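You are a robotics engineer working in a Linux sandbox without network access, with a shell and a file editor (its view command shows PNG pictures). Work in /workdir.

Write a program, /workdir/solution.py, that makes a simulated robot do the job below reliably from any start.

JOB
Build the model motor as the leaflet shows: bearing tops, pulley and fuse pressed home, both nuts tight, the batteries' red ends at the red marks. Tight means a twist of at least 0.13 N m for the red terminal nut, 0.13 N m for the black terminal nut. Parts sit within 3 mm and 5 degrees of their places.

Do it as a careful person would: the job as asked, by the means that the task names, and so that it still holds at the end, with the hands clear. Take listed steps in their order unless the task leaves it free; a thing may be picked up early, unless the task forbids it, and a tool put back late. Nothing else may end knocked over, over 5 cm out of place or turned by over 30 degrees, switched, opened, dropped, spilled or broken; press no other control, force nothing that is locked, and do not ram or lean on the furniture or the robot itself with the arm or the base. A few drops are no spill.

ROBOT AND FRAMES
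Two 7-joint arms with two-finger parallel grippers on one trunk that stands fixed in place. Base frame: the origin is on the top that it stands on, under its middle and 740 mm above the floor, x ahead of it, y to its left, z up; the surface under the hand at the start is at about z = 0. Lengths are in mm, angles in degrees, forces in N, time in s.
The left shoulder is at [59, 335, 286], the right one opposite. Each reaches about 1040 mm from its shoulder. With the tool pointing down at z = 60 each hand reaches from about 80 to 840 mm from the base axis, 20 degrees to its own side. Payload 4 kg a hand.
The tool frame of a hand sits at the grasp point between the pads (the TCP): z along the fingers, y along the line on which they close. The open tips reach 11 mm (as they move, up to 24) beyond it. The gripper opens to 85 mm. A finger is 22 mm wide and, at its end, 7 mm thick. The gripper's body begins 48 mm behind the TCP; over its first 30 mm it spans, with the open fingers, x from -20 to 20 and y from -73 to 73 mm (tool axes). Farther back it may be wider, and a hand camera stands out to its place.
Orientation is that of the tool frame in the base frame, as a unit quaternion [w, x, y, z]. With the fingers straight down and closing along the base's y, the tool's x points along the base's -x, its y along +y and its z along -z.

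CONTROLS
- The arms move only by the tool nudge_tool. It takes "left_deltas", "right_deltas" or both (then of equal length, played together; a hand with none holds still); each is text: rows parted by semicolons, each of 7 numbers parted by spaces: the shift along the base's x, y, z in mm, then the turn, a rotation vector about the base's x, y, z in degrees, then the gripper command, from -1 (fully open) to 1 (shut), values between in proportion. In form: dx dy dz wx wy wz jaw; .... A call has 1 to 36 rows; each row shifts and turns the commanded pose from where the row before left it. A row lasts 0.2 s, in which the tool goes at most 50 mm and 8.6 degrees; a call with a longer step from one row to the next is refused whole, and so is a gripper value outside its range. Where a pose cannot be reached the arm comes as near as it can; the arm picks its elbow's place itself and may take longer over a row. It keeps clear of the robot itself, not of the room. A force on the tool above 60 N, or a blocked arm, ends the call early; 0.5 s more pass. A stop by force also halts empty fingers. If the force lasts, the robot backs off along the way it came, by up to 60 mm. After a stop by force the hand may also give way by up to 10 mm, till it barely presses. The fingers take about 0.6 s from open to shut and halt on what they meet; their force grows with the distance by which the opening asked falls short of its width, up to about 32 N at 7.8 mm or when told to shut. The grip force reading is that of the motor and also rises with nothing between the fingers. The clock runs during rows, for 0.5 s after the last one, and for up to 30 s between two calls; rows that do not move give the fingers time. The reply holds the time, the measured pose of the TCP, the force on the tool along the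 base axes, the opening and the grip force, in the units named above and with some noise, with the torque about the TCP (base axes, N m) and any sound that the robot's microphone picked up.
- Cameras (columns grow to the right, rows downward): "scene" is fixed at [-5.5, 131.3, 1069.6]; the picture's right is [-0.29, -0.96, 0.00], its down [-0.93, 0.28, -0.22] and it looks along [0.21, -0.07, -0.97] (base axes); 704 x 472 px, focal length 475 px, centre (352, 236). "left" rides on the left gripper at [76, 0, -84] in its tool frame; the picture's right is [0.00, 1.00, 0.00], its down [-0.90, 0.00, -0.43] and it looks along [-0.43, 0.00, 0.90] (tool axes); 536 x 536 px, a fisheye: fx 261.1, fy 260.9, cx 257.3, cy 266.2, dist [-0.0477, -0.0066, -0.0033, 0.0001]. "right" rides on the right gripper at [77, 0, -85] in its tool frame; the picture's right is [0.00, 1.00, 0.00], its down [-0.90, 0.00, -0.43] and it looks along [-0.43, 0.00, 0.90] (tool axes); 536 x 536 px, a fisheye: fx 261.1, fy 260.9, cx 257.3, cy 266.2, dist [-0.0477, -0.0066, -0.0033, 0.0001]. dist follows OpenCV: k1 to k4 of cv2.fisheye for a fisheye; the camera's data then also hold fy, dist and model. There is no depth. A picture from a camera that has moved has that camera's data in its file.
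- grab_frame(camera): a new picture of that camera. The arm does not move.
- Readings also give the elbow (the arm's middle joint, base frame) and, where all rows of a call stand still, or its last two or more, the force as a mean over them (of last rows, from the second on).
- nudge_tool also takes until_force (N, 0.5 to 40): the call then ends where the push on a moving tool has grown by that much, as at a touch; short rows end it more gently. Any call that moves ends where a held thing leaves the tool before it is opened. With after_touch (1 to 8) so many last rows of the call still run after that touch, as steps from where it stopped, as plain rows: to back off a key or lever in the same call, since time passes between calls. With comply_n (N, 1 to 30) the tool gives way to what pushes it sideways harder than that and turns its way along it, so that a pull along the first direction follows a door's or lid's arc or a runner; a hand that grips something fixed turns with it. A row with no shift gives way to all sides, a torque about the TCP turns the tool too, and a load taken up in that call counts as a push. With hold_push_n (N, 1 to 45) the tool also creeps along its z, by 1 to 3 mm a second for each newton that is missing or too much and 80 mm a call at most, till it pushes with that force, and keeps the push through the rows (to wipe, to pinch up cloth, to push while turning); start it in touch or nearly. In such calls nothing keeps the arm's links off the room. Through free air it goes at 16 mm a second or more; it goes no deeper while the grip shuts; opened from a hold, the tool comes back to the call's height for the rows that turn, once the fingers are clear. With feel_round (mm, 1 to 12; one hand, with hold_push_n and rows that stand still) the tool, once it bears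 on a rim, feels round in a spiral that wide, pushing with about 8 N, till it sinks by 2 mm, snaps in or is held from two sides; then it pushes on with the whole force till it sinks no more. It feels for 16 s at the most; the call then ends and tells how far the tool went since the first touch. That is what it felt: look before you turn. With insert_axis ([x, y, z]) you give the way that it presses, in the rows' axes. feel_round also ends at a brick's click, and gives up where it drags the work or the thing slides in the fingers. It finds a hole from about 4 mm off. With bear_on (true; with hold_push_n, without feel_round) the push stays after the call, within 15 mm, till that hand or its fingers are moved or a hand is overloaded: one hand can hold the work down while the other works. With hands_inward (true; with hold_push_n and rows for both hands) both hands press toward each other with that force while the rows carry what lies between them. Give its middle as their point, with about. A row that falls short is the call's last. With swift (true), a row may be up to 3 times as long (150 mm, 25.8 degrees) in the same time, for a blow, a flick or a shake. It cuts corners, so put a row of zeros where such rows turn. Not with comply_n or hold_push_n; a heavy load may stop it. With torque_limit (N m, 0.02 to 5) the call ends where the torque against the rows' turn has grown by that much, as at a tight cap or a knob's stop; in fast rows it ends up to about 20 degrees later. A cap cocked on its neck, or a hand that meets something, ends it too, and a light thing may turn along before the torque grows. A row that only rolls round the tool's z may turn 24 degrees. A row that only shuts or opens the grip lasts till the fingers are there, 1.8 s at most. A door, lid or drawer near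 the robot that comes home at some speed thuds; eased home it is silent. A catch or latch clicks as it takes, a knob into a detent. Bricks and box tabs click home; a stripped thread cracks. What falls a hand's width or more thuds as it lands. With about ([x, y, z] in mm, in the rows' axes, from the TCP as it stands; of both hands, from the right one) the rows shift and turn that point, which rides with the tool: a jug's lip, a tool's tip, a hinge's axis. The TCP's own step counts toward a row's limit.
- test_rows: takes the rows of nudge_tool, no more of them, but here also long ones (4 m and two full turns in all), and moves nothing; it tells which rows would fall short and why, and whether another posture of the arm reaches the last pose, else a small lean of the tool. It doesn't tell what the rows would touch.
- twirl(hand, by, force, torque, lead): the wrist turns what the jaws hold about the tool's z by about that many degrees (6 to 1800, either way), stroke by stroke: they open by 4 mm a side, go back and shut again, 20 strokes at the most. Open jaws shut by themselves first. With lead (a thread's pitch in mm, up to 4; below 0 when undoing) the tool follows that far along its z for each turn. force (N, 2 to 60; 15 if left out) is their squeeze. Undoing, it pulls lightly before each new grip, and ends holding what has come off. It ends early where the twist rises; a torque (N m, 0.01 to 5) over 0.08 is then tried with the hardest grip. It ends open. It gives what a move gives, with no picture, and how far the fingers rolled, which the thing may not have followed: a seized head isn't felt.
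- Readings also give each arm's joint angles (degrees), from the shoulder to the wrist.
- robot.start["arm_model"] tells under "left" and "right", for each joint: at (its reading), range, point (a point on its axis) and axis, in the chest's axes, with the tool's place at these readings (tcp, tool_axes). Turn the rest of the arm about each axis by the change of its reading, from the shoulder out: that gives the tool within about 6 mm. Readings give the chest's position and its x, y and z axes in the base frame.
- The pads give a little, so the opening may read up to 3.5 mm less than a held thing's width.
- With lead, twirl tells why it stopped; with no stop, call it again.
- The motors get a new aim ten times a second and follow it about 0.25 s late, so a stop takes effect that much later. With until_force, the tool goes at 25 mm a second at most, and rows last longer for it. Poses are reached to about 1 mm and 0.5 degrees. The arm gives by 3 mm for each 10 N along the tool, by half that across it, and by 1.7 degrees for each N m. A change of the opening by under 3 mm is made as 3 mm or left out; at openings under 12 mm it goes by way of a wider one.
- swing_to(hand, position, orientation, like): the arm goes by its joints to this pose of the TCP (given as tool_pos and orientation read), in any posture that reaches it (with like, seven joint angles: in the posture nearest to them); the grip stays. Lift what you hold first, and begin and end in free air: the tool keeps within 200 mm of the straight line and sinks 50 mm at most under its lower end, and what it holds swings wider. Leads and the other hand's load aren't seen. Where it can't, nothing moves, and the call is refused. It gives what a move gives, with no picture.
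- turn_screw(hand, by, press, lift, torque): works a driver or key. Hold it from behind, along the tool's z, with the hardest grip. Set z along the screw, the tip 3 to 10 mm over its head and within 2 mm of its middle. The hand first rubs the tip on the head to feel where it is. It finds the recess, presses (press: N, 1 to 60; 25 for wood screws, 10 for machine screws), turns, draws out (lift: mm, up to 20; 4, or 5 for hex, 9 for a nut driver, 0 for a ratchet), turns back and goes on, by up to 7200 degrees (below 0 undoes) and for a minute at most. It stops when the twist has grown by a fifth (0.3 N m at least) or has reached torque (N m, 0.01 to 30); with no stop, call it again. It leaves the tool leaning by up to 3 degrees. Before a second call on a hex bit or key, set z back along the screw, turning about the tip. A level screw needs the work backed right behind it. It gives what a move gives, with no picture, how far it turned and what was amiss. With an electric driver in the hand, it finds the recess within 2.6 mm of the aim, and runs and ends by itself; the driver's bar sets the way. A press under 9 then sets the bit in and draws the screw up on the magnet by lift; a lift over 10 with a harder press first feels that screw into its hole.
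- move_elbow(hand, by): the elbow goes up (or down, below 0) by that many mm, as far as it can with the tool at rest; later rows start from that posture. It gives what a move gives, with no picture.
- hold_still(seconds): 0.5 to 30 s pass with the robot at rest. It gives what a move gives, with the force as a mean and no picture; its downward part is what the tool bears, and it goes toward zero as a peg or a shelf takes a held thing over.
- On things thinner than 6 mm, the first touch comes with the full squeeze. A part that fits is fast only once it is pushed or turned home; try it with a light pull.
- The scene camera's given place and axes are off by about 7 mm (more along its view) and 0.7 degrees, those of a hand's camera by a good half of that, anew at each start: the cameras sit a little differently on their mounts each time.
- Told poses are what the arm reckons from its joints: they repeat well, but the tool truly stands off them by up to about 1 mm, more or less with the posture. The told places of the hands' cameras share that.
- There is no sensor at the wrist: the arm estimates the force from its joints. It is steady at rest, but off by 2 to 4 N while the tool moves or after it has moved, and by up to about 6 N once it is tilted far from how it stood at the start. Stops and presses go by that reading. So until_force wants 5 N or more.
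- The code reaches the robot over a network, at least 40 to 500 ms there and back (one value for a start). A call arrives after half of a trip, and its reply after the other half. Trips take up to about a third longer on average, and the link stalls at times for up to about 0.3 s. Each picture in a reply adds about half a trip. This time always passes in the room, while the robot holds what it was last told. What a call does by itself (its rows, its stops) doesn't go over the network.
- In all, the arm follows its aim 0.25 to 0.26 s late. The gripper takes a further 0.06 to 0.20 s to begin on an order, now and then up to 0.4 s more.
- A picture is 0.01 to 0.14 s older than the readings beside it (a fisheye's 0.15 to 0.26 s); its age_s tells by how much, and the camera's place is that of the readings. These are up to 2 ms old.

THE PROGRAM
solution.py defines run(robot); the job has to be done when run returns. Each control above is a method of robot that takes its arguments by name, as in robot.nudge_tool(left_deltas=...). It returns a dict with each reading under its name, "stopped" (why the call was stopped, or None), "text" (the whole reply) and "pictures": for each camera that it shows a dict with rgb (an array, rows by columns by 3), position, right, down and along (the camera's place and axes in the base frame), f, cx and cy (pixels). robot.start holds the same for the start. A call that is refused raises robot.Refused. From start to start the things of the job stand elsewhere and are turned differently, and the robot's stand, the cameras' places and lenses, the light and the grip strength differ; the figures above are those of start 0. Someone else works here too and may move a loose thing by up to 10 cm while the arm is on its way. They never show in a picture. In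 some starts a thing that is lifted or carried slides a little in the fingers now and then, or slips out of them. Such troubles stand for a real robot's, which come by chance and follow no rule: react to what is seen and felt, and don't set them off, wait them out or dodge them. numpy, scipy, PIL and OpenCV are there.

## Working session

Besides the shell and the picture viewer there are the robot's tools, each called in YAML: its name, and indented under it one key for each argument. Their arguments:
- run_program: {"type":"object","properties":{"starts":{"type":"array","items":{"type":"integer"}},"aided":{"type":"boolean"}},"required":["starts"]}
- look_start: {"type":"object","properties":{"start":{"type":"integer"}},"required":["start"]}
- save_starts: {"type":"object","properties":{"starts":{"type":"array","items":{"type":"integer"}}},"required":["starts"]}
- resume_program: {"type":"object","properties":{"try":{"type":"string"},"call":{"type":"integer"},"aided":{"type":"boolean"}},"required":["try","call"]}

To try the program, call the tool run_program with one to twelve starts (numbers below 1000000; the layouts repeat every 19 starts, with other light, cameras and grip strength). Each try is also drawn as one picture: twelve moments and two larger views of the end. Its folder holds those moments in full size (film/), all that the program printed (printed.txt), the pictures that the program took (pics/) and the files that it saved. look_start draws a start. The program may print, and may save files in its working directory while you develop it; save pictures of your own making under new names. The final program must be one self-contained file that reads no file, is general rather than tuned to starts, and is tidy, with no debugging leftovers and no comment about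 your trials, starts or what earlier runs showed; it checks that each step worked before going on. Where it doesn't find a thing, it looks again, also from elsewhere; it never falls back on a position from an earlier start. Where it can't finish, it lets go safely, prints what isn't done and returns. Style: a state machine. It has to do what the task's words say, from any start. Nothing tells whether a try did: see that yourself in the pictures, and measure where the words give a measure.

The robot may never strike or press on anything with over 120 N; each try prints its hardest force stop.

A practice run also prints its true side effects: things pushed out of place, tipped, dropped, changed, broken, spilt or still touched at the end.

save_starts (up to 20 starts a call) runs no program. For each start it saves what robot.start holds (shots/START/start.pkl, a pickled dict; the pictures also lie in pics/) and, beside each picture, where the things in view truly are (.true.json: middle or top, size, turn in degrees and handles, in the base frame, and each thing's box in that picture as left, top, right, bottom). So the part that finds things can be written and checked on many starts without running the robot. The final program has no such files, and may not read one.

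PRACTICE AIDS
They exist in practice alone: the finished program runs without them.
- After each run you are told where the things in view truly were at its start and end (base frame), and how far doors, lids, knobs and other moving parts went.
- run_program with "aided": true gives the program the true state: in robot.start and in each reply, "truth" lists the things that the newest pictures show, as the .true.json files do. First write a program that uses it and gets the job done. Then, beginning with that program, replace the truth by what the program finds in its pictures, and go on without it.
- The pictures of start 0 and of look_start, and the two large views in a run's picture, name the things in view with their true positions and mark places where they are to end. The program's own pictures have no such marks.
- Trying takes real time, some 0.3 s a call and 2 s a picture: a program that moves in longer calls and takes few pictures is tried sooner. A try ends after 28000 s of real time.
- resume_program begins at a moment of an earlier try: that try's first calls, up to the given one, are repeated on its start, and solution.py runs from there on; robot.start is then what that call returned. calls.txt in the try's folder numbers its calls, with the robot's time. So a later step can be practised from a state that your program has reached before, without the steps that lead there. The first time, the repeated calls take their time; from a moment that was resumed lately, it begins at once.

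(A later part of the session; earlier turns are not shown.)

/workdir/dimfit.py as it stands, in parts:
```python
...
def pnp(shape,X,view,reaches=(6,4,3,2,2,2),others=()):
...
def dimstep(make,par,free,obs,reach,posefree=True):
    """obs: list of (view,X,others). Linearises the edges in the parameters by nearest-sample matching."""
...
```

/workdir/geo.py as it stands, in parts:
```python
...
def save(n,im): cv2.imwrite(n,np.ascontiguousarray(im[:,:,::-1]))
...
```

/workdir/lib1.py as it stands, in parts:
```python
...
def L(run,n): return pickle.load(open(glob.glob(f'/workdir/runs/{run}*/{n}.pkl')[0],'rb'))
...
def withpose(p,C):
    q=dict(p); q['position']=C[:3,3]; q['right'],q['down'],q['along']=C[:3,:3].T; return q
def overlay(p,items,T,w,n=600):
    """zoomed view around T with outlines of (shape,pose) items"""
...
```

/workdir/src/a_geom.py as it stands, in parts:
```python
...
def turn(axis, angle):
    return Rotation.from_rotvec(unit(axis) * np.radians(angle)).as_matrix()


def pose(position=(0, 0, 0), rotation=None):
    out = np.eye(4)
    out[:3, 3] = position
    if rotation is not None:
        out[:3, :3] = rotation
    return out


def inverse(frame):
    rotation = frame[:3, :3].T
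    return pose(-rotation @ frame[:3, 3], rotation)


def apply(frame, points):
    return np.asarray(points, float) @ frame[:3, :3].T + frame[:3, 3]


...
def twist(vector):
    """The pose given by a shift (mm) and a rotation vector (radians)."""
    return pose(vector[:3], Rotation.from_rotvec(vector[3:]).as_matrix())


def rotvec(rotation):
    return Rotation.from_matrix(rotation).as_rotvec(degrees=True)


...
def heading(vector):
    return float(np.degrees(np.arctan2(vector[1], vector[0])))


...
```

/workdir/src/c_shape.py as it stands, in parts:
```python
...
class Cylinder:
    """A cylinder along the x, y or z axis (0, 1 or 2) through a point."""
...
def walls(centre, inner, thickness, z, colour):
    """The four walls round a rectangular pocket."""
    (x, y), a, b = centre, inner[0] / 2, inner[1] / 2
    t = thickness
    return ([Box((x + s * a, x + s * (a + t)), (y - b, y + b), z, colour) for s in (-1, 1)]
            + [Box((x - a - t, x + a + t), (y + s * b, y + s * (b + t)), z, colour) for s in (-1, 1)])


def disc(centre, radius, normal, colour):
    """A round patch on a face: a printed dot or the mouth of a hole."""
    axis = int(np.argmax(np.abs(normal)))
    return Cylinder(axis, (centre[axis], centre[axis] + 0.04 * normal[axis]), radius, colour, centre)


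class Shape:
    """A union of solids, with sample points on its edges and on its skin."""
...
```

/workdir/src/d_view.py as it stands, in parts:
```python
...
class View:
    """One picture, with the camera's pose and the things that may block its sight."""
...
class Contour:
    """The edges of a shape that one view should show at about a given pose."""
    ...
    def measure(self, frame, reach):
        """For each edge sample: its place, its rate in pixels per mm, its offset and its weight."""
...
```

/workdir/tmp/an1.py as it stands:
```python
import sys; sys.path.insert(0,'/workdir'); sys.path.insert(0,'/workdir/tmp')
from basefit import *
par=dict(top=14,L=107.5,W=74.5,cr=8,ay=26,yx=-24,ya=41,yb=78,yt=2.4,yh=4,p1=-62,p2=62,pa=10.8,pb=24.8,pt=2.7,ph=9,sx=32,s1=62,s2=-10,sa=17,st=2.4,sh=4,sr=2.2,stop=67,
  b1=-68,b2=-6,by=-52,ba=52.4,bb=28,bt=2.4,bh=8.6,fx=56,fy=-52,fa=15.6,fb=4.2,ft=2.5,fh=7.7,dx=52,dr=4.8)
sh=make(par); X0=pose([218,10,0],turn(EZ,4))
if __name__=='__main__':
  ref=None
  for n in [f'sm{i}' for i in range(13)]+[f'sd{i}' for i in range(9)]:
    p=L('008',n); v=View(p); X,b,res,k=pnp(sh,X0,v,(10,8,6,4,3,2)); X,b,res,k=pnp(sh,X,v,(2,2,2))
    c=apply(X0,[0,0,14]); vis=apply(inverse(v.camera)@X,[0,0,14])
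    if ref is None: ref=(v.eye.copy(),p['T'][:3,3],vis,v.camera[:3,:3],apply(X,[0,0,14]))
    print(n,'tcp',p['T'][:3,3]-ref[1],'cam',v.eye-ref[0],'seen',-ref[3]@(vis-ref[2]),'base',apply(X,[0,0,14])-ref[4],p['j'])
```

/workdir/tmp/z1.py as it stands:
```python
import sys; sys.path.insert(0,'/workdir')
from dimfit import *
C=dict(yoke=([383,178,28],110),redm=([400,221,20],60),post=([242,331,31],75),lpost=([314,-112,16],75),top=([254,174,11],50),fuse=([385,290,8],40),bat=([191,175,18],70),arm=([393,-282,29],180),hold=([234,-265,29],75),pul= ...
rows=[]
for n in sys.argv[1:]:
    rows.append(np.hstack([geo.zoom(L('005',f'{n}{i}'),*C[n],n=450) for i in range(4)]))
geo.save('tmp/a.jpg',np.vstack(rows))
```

View /workdir/tmp/a.jpg

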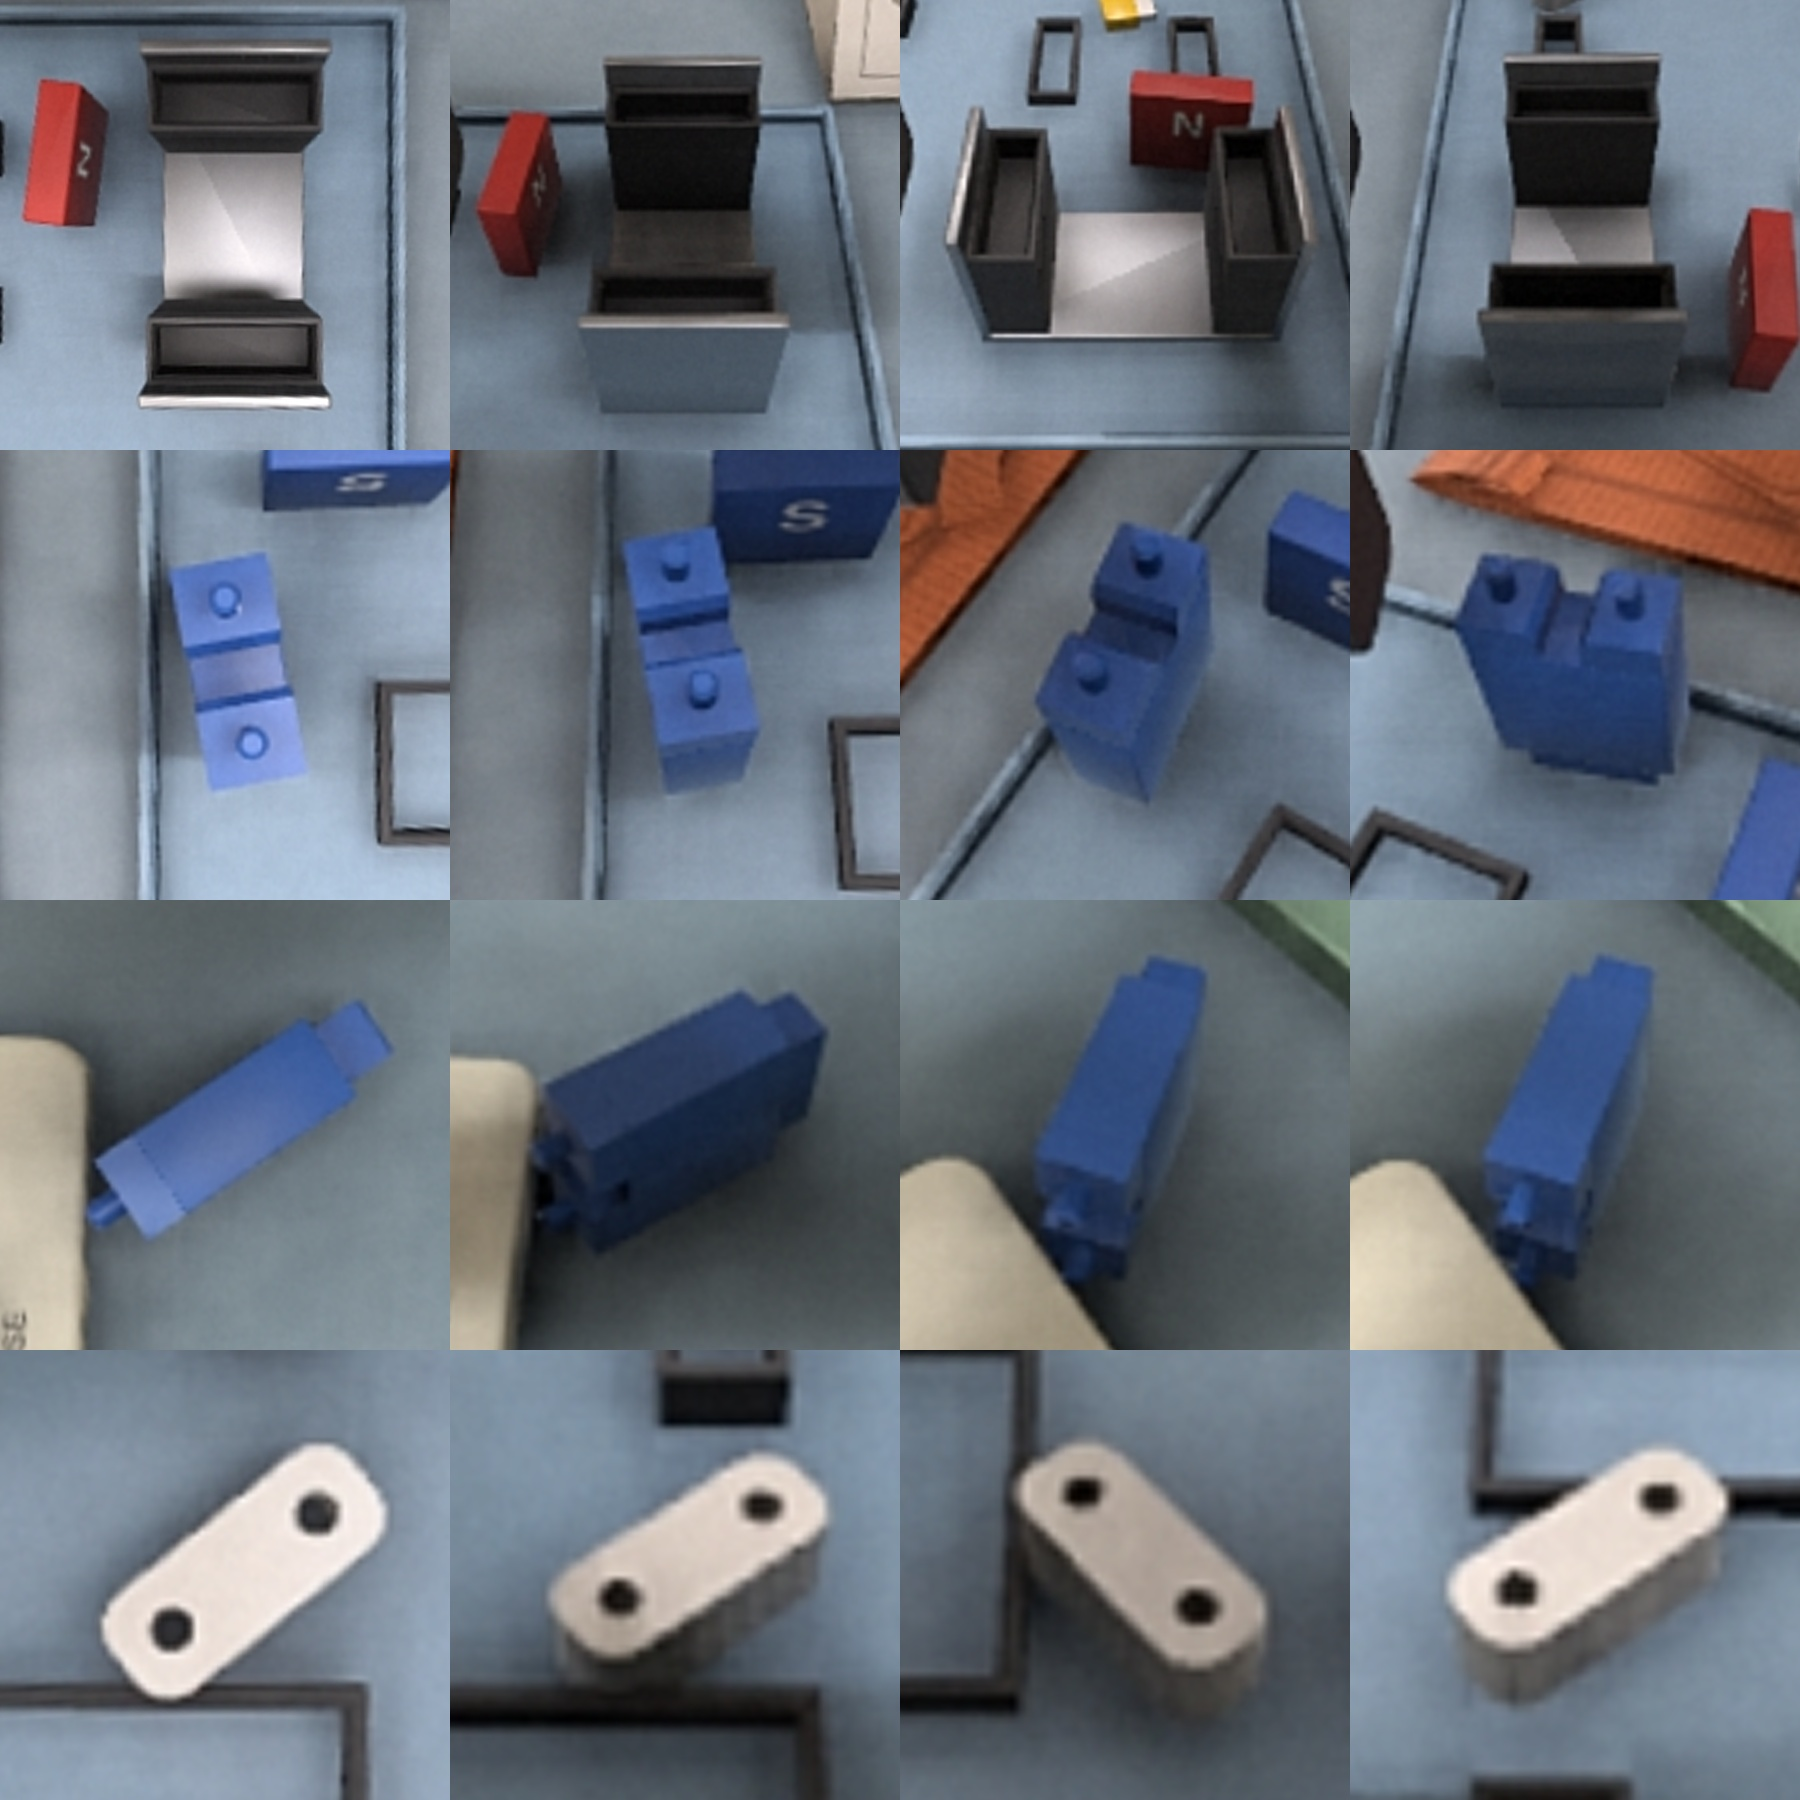

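```bash
cd /workdir; python3 tmp/z1.py hold pul rnut fuse; cp tmp/a.jpg tmp/b.jpg; python3 tmp/z1.py arm bat
```

```text
(no output)
```

View /workdir/tmp/b.jpg

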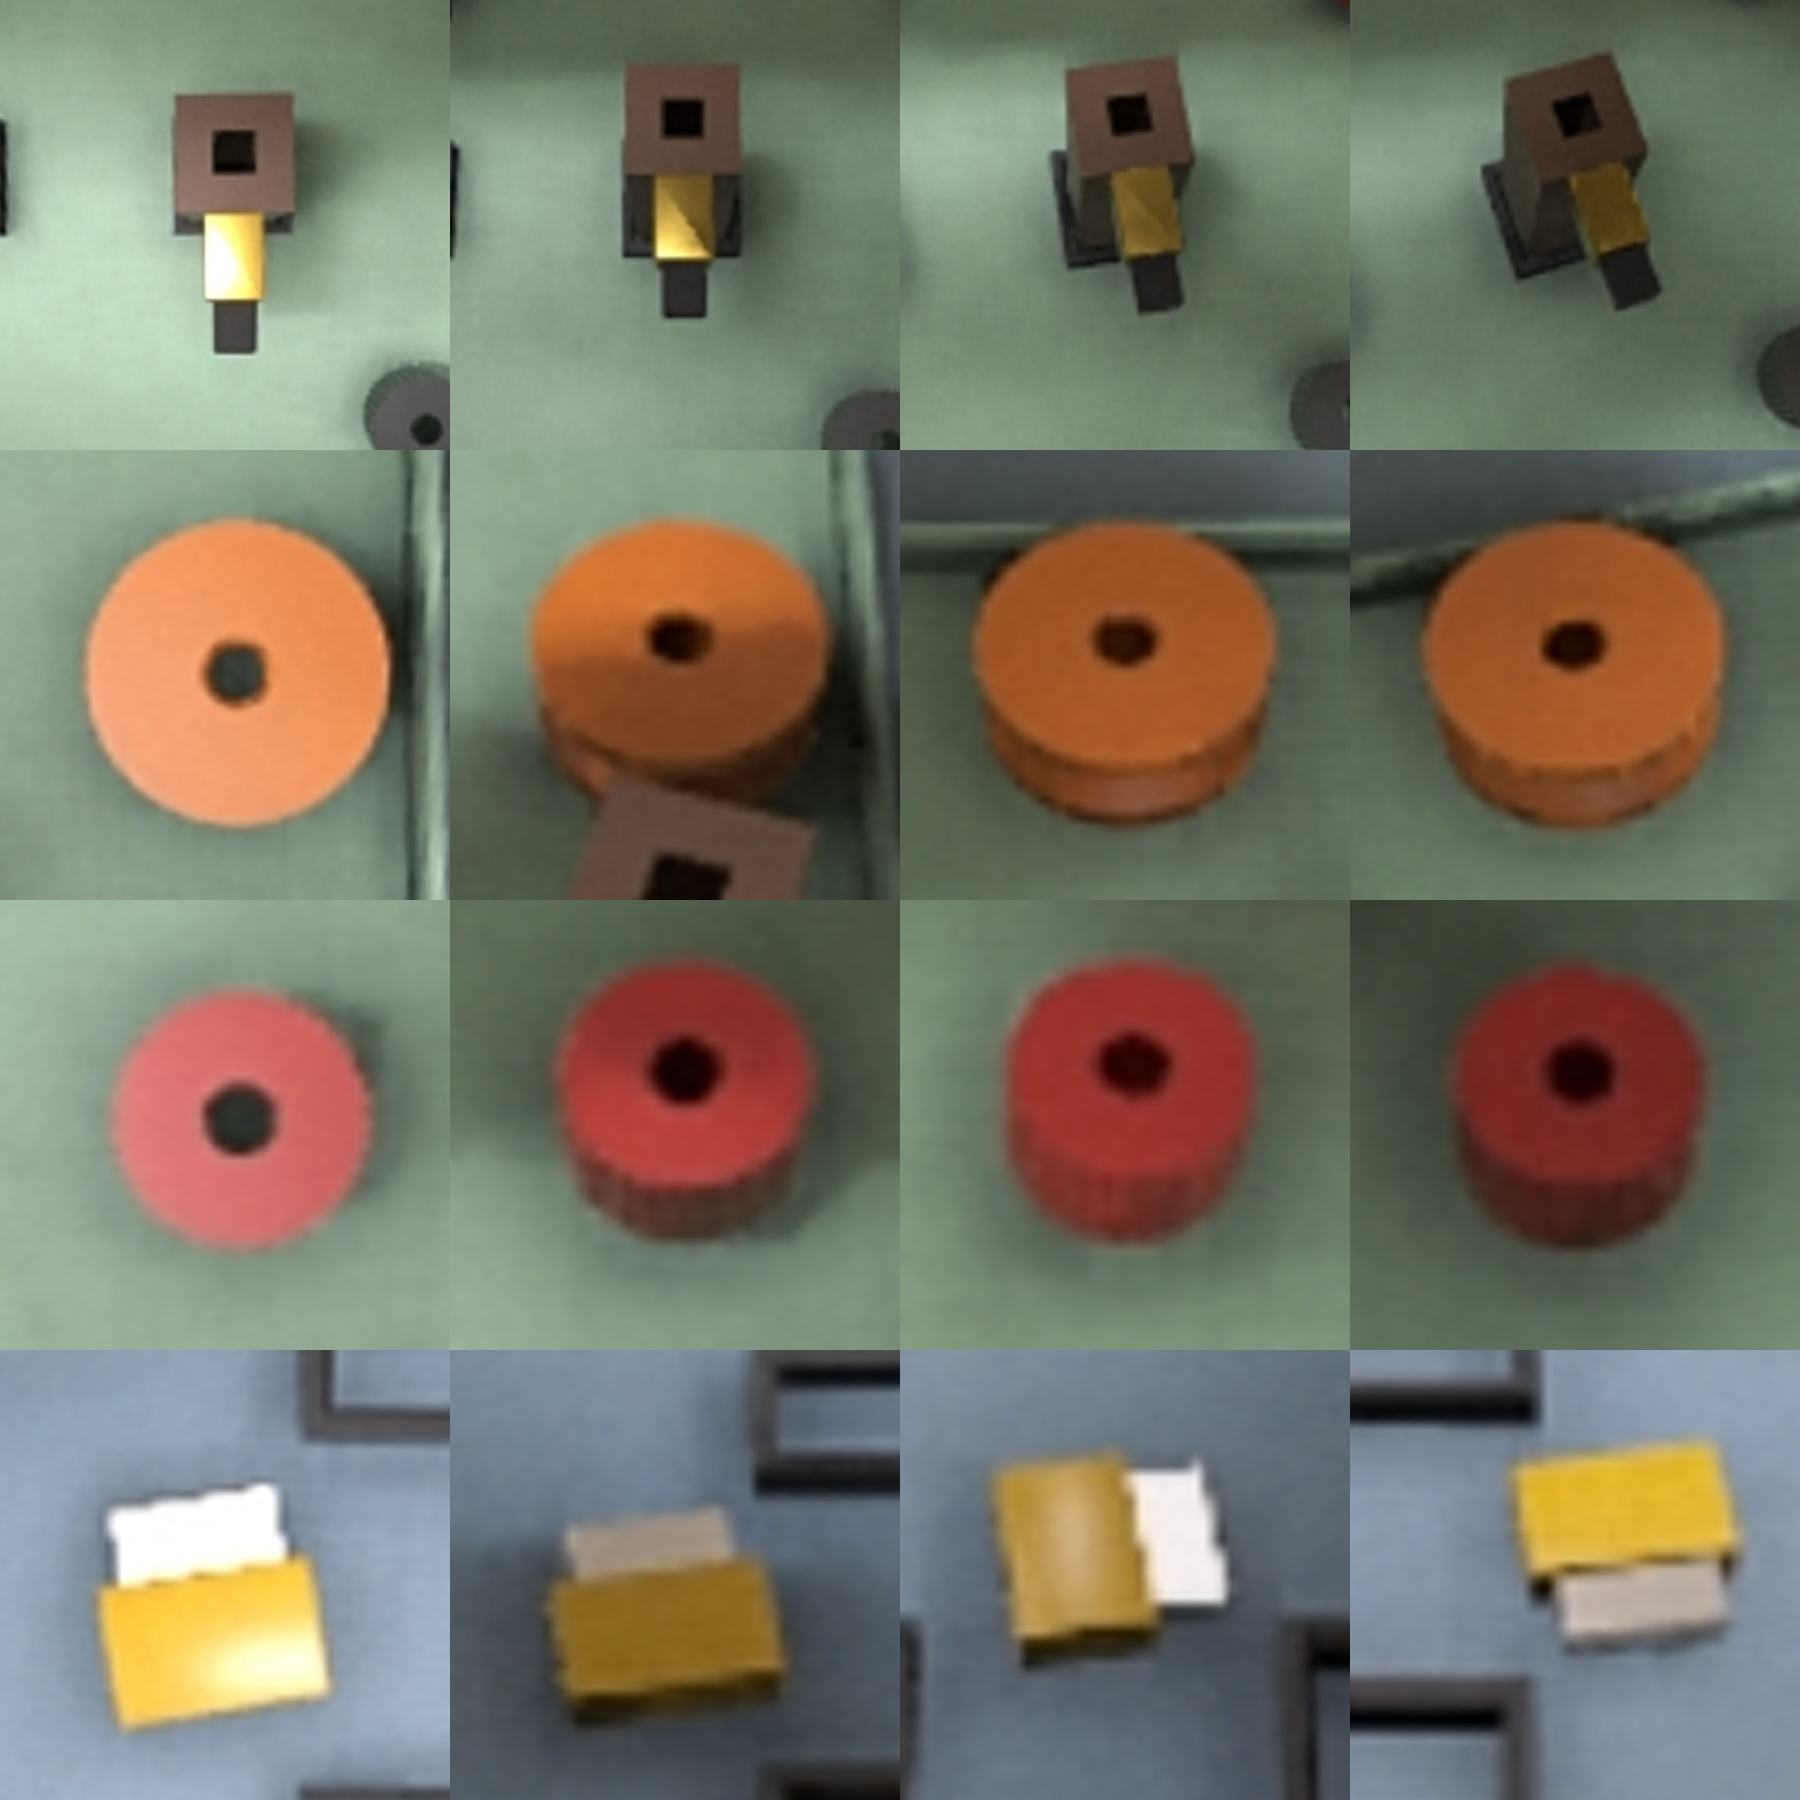

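View /workdir/tmp/a.jpg

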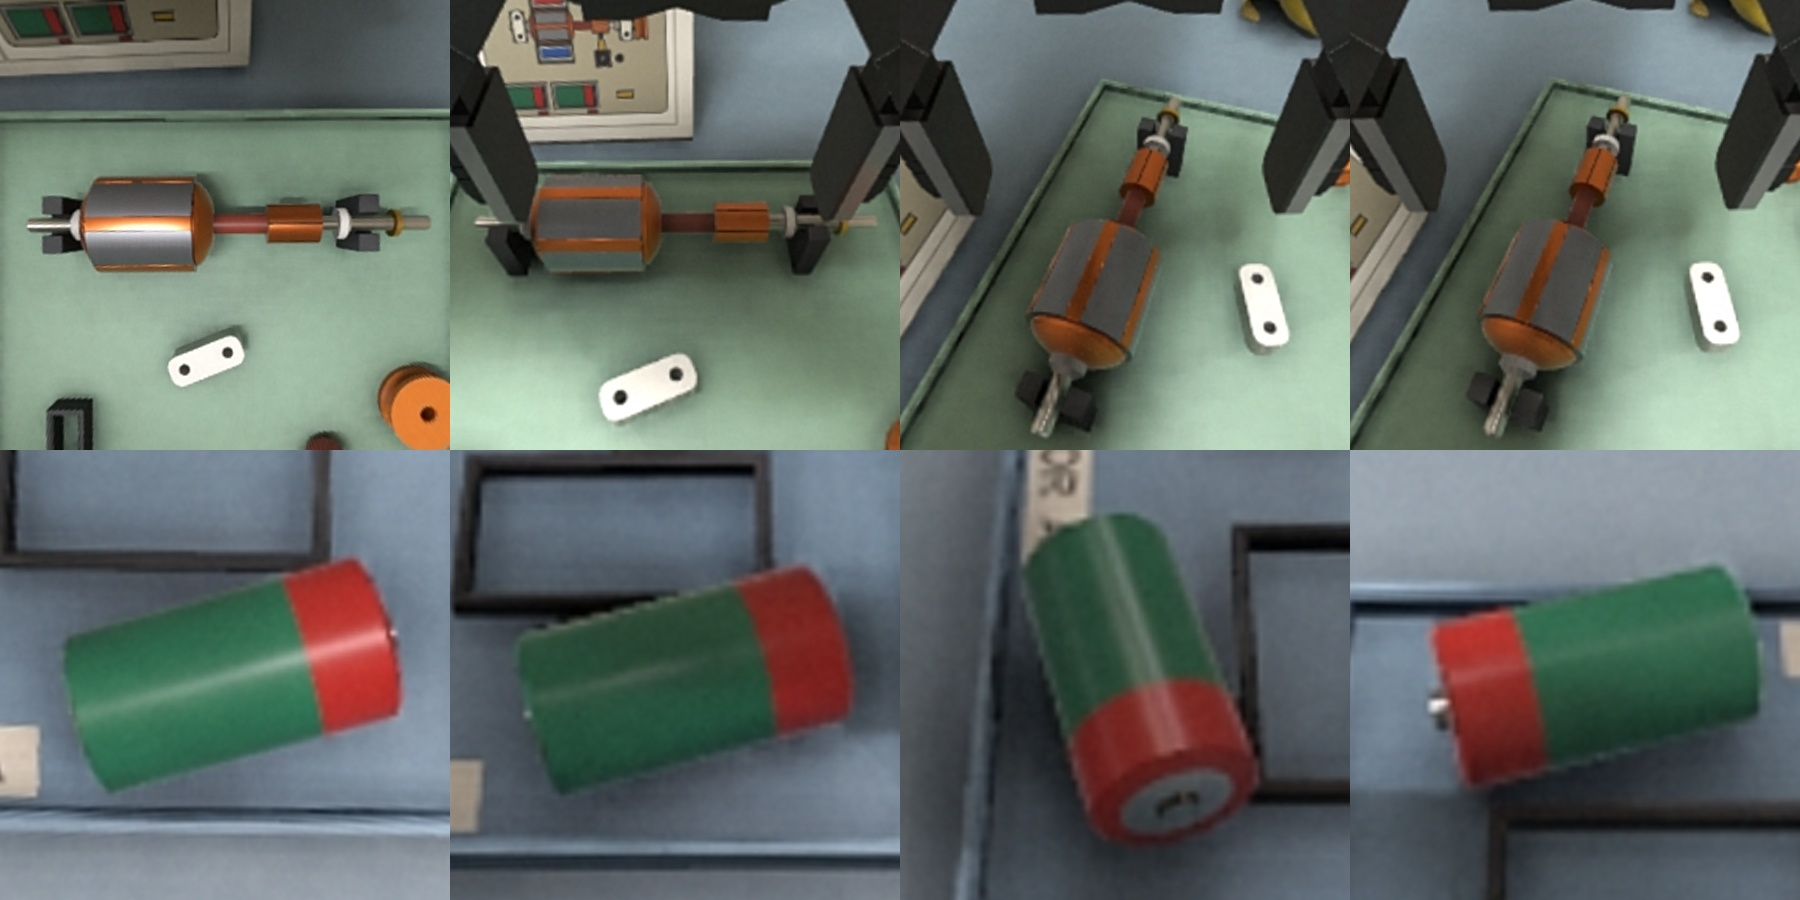

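```bash
cd /workdir; cat tmp/an2.py; cat >> src/d_view.py <<'E'
E
cat > tmp/partfit.py <<'E'
import sys; sys.path.insert(0,'/workdir'); sys.path.insert(0,'/workdir/tmp')
from dimfit import *
import an1
def mfit(shape,X,views,reaches,sig=(5,5,5,.1,.1,.2),others=(),X0=None,bias=True):
    cs=[Contour(shape,X,v,others) for v in views]; X0=X if X0 is None else X0
    W=np.r_[1/np.array(sig,float)**2,1/0.2**2]*0.25
    for r in reaches:
        ms=[measure(shape,X,v,r,others,c) for v,c in zip(views,cs)]; ms=[m for m in ms if m]; ctr=apply(X,shape.middle)
        J=np.vstack([np.hstack([m['rate'],np.cross(m['P']-ctr,m['rate']),m['sg'][:,None]]) for m in ms]); off=np.concatenate([m['off'] for m in ms]); w0=np.concatenate([m['w'] for m in ms])
        pr=np.r_[apply(X0,shape.middle)-ctr,np.radians(rotvec(X0[:3,:3]@X[:3,:3].T)),0]; d=np.zeros(7)
        for it in range(6):
            e=off-J@d; w=w0/(1+(e/(0.25*r))**2)
            d=np.linalg.solve(J.T@(J*w[:,None])+np.diag(W),J.T@(w*off)+W*pr)
        X=pose(ctr)@twist(d[:6])@pose(-ctr)@X
    return X,np.median(np.abs(e[w0>0.3]))
def handeye(views,X):
    sh=an1.sh; obs=[]
    for v in views:
        Y=pnp(sh,X,v,(10,8,6,4,3,2))[0]; Y=pnp(sh,Y,v,(2,2,2))[0]; obs.append(inverse(v.told)@Y)
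    pts=np.array([[x,y,14] for x in(-80,80) for y in(-60,60)],float)
    def res(x):
        B=X@twist(x[6:]); return np.r_[np.concatenate([(apply(v.told@twist(x[:6])@o,pts)-apply(B,pts)).ravel() for v,o in zip(views,obs)]),x[:3]/20,x[3:6]*30,x[8]*1,x[9:11]*300]
    s=least_squares(res,np.zeros(12)); print(s.x[:3],np.degrees(s.x[3:6]),s.x[6:9],np.std(s.fun)); return twist(s.x[:6])
if __name__=='__main__':
    HE={}
    HE['left']=handeye([View(L('005',n)) for n in [f'baseL{i}' for i in range(7)]+[f'baseLt{i}' for i in range(4)]],pose([218,10,0],turn(EZ,4)))
    HE['right']=handeye([View(L('005',f'baseR{i}')) for i in range(5)],pose([226,-7,0],turn(EZ,-4)))
    pickle.dump(HE,open('tmp/he17.pkl','wb'))
E
python3 tmp/partfit.py
```

```text
from an1 import *
import os
names=[('008',f'cal{i}') for i in range(15) if glob.glob(f'runs/008*/cal{i}.pkl')]+[('005',f'baseL{i}') for i in range(7)]+[('005',f'baseLt{i}') for i in range(4)]
D=[]
for run,n in names:
    p=L(run,n); v=View(p); X,b,res,k=pnp(sh,X0,v,(10,8,6,4,3,2)); X,b,res,k=pnp(sh,X,v,(2,2,2))
    D.append((n,v.told,inverse(v.told)@X,b,res,p['j']))
def resid(x,D):
    H=twist(x[:6]); B=pose(x[6:9],turn(EZ,x[9])); out=[]
    for n,C,M,b,res,j in D:
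        E=C@H@M; out.append(np.r_[apply(E,[0,0,14])-apply(B,[0,0,14]),rotvec(E[:3,:3]@B[:3,:3].T)*2])
    return np.array(out)
r=least_squares(lambda x:resid(x,D).ravel(),np.r_[np.zeros(6),218,10,0,4]); print(r.x[:3],np.degrees(r.x[3:6]),r.x[6:])
for d,e in zip(D,resid(r.x,D)): print(d[0],e[:3],e[3:]/2,round(d[3],2),round(d[4],2),np.round(d[5]))
ims=[L('008',n)['rgb'] for n in ('gx85','gx40','gx0','gy85','own85','own20')]
geo.save('tmp/a.jpg',np.vstack([np.hstack([i[::-1,::-1] for i in ims[:3]]),np.hstack([ims[3][::-1,::-1]]+ims[4:])]))
[ 1.59 -0.67 -2.07] [-0.35  0.06  0.07] [-0.51 -0.32 -0.01] 0.15415167751648562
[ 1.74 -0.01  1.19] [-0.12 -0.03  0.05] [1.34 0.37 0.  ] 0.10521738019115104
```

```bash
cd /workdir; cat > tmp/partfit2.py <<'E'
from partfit import *
HE=pickle.load(open('tmp/he17.pkl','rb'))
def G(p): return type('P',(),p)
def yoke(p):
    g=G(p); S=[Box((-g.a,g.a),(-g.b+g.t,g.b-g.t),(0,g.f),'metal')]
    for s in(-1,1):
        S+=[Box((-g.a,g.a),(s*(g.b-g.t),s*g.b),(0,g.h),'metal'),Box((-g.pa,g.pa),(s*g.y0,s*g.y1),(g.f,g.ph),'dark'),Box((-g.ia,g.ia),(s*g.y1,s*(g.b-g.t)),(g.f,g.fl),'dark')]
        S+=[Box((k*g.ia,k*g.pa),(s*g.y1,s*(g.b-g.t)),(g.f,g.ph),'dark') for k in(-1,1)]
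    return Shape(S,1.5)
def magnet(p):
    g=G(p); return Shape([Box((-g.a,g.a),(-g.b,g.b),(0,g.h),'red')],1)
def post(p):
    g=G(p); S=[Box((-g.ta,g.ta),(-g.tb,g.tb),(0,g.th),'blue'),Box((-g.a,g.a),(-g.b,g.b),(g.th,g.sz),'blue')]
    for s in(-1,1): S+=[Box((-g.a,g.a),(s*g.sw,s*g.b),(g.sz,g.h),'blue'),Cylinder(2,(g.h,g.ph),g.pr,'blue',(0,s*g.py,0))]
    return Shape(S,1)
def top(p):
    g=G(p); return Shape([Box((-g.a,g.a),(-g.b,g.b),(0,g.h),'white',g.c)]+[disc((0,s*g.py,g.h),g.r,EZ,'hole') for s in(-1,1)],1)
def hold(p):
    g=G(p); return Shape(walls((0,0),(2*g.i,2*g.i),g.a-g.i,(0,g.h),'brown')+[Box((-g.w,g.w),(g.a,g.l),(g.z0,g.z1),'metal'),Box((-g.cw,g.cw),(g.l,g.cl),(g.c0,g.c1),'dark')],1)
def pul(p):
    g=G(p); return Shape([Cylinder(2,(0,g.t),g.r,'orange'),Cylinder(2,(g.t,g.h-g.t),g.r2,'orange'),Cylinder(2,(g.h-g.t,g.h),g.r,'orange'),disc((0,0,g.h),g.b,EZ,'hole')],1)
def nut(p):
    g=G(p); return Shape([Cylinder(2,(0,g.h),g.r,'red'),disc((0,0,g.h),g.b,EZ,'hole')],1)
def fuse(p):
    g=G(p); return Shape([Box((-g.a,g.a),(-g.b,g.b),(0,g.h),'yellow'),Box((-g.ba,g.ba),(-g.bb,g.bb),(-g.bl,0),'metal')],.7)
def bat(p):
    g=G(p); return Shape([Cylinder(0,(-g.l,g.m),g.r,'green'),Cylinder(0,(g.m,g.l),g.r,'red'),Cylinder(0,(g.l,g.n),g.nr,'metal')],1.5)
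def arm(p):
    g=G(p); return Shape([Cylinder(0,(g.e0,g.e1),g.sr,'metal'),Cylinder(0,(-g.c,g.c),g.cr,'metal'),Cylinder(0,(-g.c2,g.c2),g.cr2,'copper'),Cylinder(0,(g.c2,g.m0),g.vr,'sleeve'),Cylinder(0,(g.m0,g.m1),g.mr,'copper'),
      Cylinder(0,(g.w0,g.w1),g.wr,'white'),Cylinder(0,(g.w2,g.w3),g.wr,'white'),Cylinder(0,(g.b0,g.b1),g.br,'metal')],1)
Z=lambda x,y,z,a,R=np.eye(3):pose([x,y,z],turn(EZ,a)@R)
J=dict(yoke=(yoke,dict(a=20,b=38.5,t=3,f=3,h=45,pa=19.5,ia=17.5,y0=22.5,y1=24.5,ph=36,fl=18),[('yoke',Z(383,178,5,-90))]),
 mag=(magnet,dict(a=17,b=5,h=30),[('redm',Z(400,221,5,-7)),('bluem',Z(281,309,5,92))]),
 post=(post,dict(ta=5,tb=12,th=9,a=7,b=16,sz=40,sw=3.5,h=47,ph=53,pr=2,py=10),[('post',Z(242,331,5,100)),('lpost',Z(314,-112,16,122,turn(EX,-90))@pose([0,0,-26.5]))]),
 top=(top,dict(a=6.5,b=16,h=12,c=5,py=10,r=2.2),[('top',Z(254,174,5,39))]),
 hold=(hold,dict(i=3,a=8,h=48,w=4,l=20,z0=38,z1=43,cw=3,cl=27,c0=37,c1=43),[('hold',Z(243.5,-265,5,90))]),
 pul=(pul,dict(r=16,r2=13,t=3,h=13,b=3.2),[('pul',Z(311,-367,5,0))]),
 nut=(nut,dict(r=9.3,h=14,b=2.6),[('rnut',Z(286,-325,5,0))]),
 fuse=(fuse,dict(a=9.5,b=3,h=12,ba=7.5,bb=1.7,bl=7),[('fuse',Z(385,290,8,98,turn(EX,-90)))]),
 bat=(bat,dict(l=24,m=12,r=13,n=26,nr=2.5),[('bat',Z(191,175,18,-74))]),
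 arm=(arm,dict(e0=-47,e1=111,sr=3,c=20,cr=19,c2=24,cr2=13,m0=47,m1=68,vr=4,mr=7.5,w0=-29,w1=-26,w2=75,w3=78,wr=6,b0=95,b1=98,br=5),[('arm',Z(393,-250,29,-90))]))
if __name__=='__main__':
  rows=[]
  for name in sys.argv[1:]:
    make,par,insts=J[name]; data=[]
    for n,X in insts:
        pics=[L('005',f'{n}{i}') for i in range(4)]; V=[View(p) for p in pics]
        for p,v in zip(pics,V): v.camera=v.told@HE[p['hand']]
        data.append([[withpose(p,v.camera) for p,v in zip(pics,V)],V,X,X,[X]*4])
    for it,r in enumerate((4,3,3,2,2,2,1.5,1.5)):
        sh=make(par)
        for d in data:
            d[2]=mfit(sh,d[2],d[1],(10,8,6,4,3) if it==0 else (r,r),sig=(5,5,.1,.003,.003,.3),X0=d[3])[0]
            d[4]=[mfit(sh,d[2],[v],(r,),sig=(.12,.12,.05,.001,.001,.002))[0] if it>2 else d[2] for v in d[1]]
        par,b,res=dimstep(make,par,list(par),[(v,X,()) for d in data for v,X in zip(d[1],d[4])],r)
    print(name,round(b,2),round(res,2),{k:round(float(v),2) for k,v in par.items()},[(d[2][:3,3],heading(d[2][:3,0])) for d in data]); sh=make(par)
    for d in data: rows.append(np.hstack([overlay(p,[(sh,X)],apply(X,sh.middle),2.2*sh.radius,400) for p,X in zip(d[0],d[4])]))
  geo.save('tmp/a.jpg',np.vstack(rows))
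E
python3 tmp/partfit2.py yoke post hold fuse
```

```text
yoke 0.03 0.21 {'a': 19.69, 'b': 38.01, 't': 2.56, 'f': 3.45, 'h': 44.98, 'pa': 19.17, 'ia': 18.26, 'y0': 20.68, 'y1': 22.63, 'ph': 37.91, 'fl': 20.97} [(array([382.52, 177.79,   5.13]), -90.07335825253207)]
post -0.21 0.19 {'ta': 4.69, 'tb': 12.65, 'th': 9.26, 'a': 6.97, 'b': 15.99, 'sz': 40.54, 'sw': 3.08, 'h': 47.12, 'ph': 52.87, 'pr': 2.24, 'py': 10.0} [(array([241.65, 330.6 ,   5.21]), 100.16100614520148), (array([340.29, -87.71,  16.01]), 141.044315243103)]
hold 0.04 0.19 {'i': 2.87, 'a': 8.02, 'h': 47.95, 'w': 3.93, 'l': 19.7, 'z0': 39.36, 'z1': 47.09, 'cw': 2.91, 'cl': 26.97, 'c0': 40.68, 'c1': 46.71} [(array([ 244.28, -264.28,    5.27]), 90.49056495733954)]
fuse -0.05 0.16 {'a': 9.4, 'b': 2.51, 'h': 12.27, 'ba': 7.31, 'bb': 1.31, 'bl': 6.57} [(array([384.68, 293.64,   8.35]), 99.01055289350074)]
numpy/_core/fromnumeric.py:3860: RuntimeWarning: Mean of empty slice.
  return _methods._mean(a, axis=axis, dtype=dtype,
numpy/_core/_methods.py:144: RuntimeWarning: invalid value encountered in scalar divide
  ret = ret.dtype.type(ret / rcount)
```

View /workdir/tmp/a.jpg

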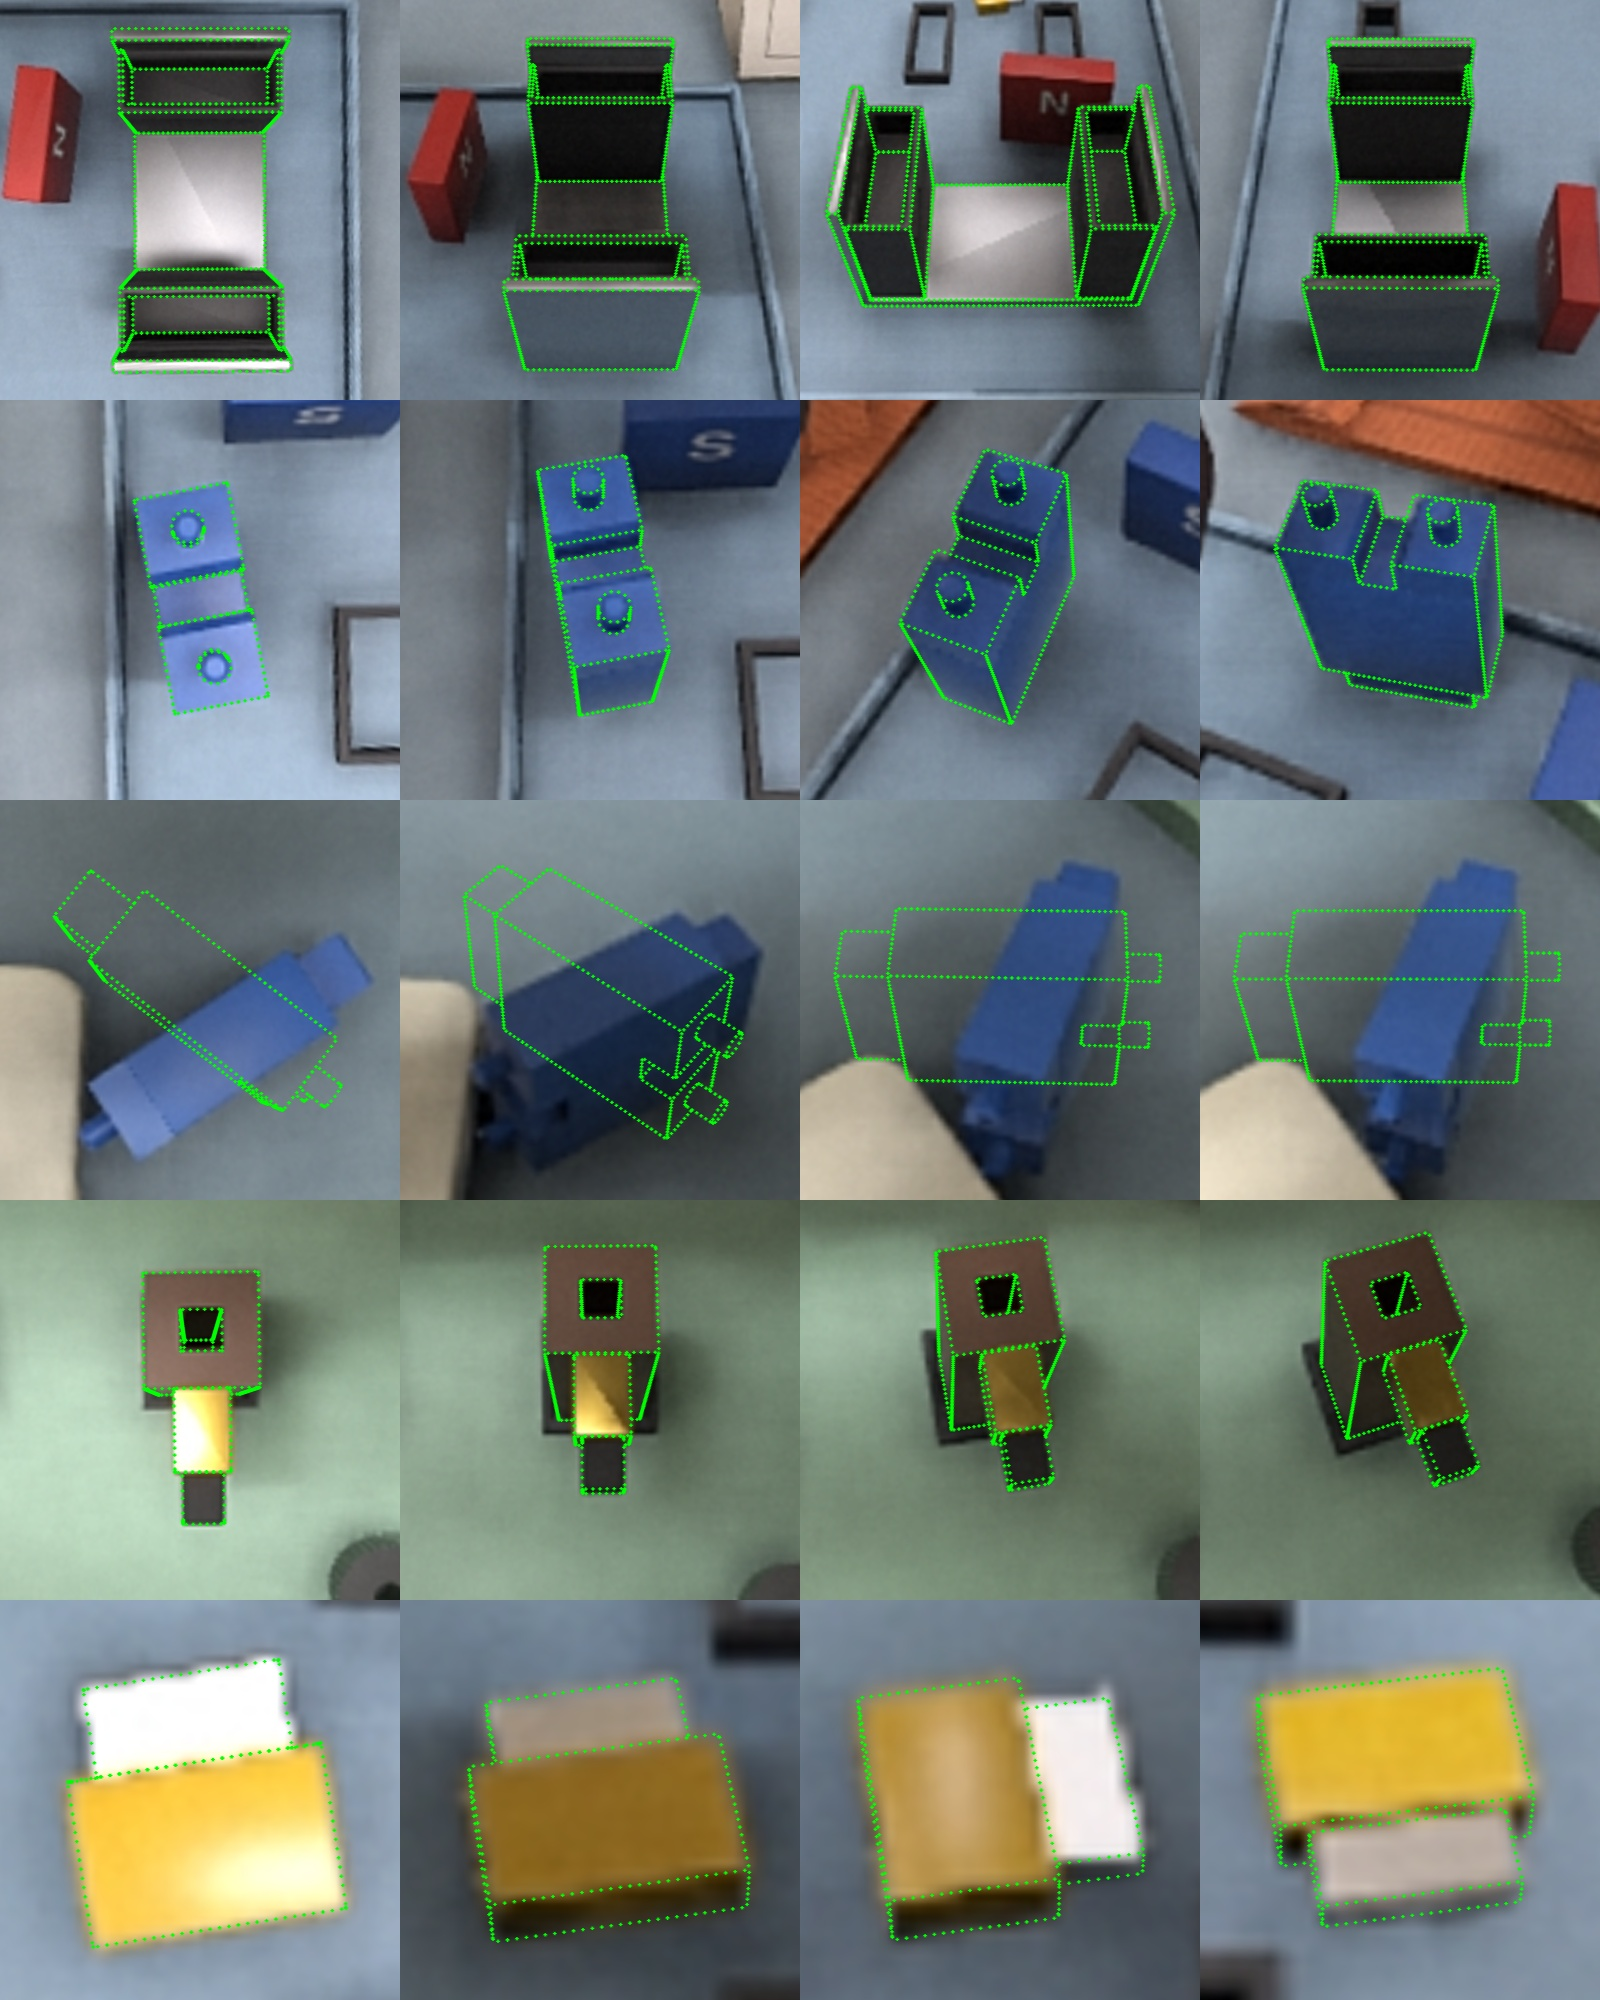

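```bash
cd /workdir; python3 - <<'E'
s=open('tmp/partfit2.py').read()
s=s.replace("Z(314,-112,16,122,","Z(314,-112,16,32,")
s=s.replace("Box((-g.ia,g.ia),(s*g.y1,s*(g.b-g.t)),(g.f,g.fl),'dark')]","Box((-g.ia,g.ia),(s*g.y1,s*g.y2),(g.f,g.fl),'dark'),Box((-g.pa,g.pa),(s*g.y2,s*(g.b-g.t)),(g.f,g.ph),'dark')]")
s=s.replace("(s*g.y1,s*(g.b-g.t)),(g.f,g.ph),'dark') for k","(s*g.y1,s*g.y2),(g.f,g.ph),'dark') for k")
s=s.replace("y0=22.5,y1=24.5,ph=36,fl=18","y0=20.7,y1=22.6,y2=33.5,ph=38,fl=21").replace("Z(385,290,8,98","Z(385,293.5,7.5,98")
open('tmp/partfit2.py','w').write(s)
E
python3 tmp/partfit2.py yoke post fuse mag pul nut 2>&1 | grep -v -i warn;  python3 tmp/partfit2.py top bat arm
```

```text
yoke 0.06 0.22 {'a': 19.66, 'b': 38.0, 't': 2.57, 'f': 3.5, 'h': 44.93, 'pa': 19.16, 'ia': 18.12, 'y0': 20.69, 'y1': 22.48, 'y2': 33.36, 'ph': 37.66, 'fl': 28.86} [(array([382.54, 177.81,   5.16]), -90.07219271759206)]
post -0.13 0.2 {'ta': 4.9, 'tb': 12.26, 'th': 9.33, 'a': 6.94, 'b': 16.02, 'sz': 40.1, 'sw': 3.17, 'h': 46.62, 'ph': 52.56, 'pr': 2.16, 'py': 10.01} [(array([241.64, 330.63,   5.46]), 100.15065562640463), (array([ 329.36, -132.93,   16.07]), 32.66234080577888)]
fuse -0.1 0.17 {'a': 9.37, 'b': 2.69, 'h': 12.27, 'ba': 7.28, 'bb': 1.54, 'bl': 6.51} [(array([384.72, 293.66,   8.07]), 98.86798142493309)]
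mag 0.11 0.21 {'a': 16.79, 'b': 4.8, 'h': 29.63} [(array([399.46, 220.78,   5.51]), -6.842249655652639), (array([280.46, 308.69,   5.34]), 92.50207807299596)]
pul -0.28 0.19 {'r': 15.8, 'r2': 14.4, 't': 4.27, 'h': 13.66, 'b': 3.49} [(array([ 312.55, -367.13,    5.29]), 3.462849355289279)]
nut -0.21 0.15 {'r': 9.22, 'h': 15.37, 'b': 2.67} [(array([ 287.33, -324.31,    5.16]), -4.537497096056891)]
top -0.21 0.1 {'a': 6.45, 'b': 16.4, 'h': 12.27, 'c': 4.73, 'py': 9.99, 'r': 2.27} [(array([253.66, 173.86,   5.33]), 38.486090094059065)]
bat -0.52 0.19 {'l': 23.31, 'm': 11.33, 'r': 12.8, 'n': 25.79, 'nr': 0.5} [(array([190.27, 176.01,  18.34]), -74.177784130764)]
arm -0.32 0.25 {'e0': -46.86, 'e1': 109.84, 'sr': 2.74, 'c': 17.89, 'cr': 18.9, 'c2': 22.08, 'cr2': 13.56, 'm0': 46.32, 'm1': 66.18, 'vr': 3.86, 'mr': 7.84, 'w0': -28.08, 'w1': -25.14, 'w2': 73.58, 'w3': 76.5, 'wr': 5.99, 'b0': 95.32, 'b1': 95.69, 'br': 5.57} [(array([ 394.28, -250.62,   29.84]), -89.6140173293458)]
```

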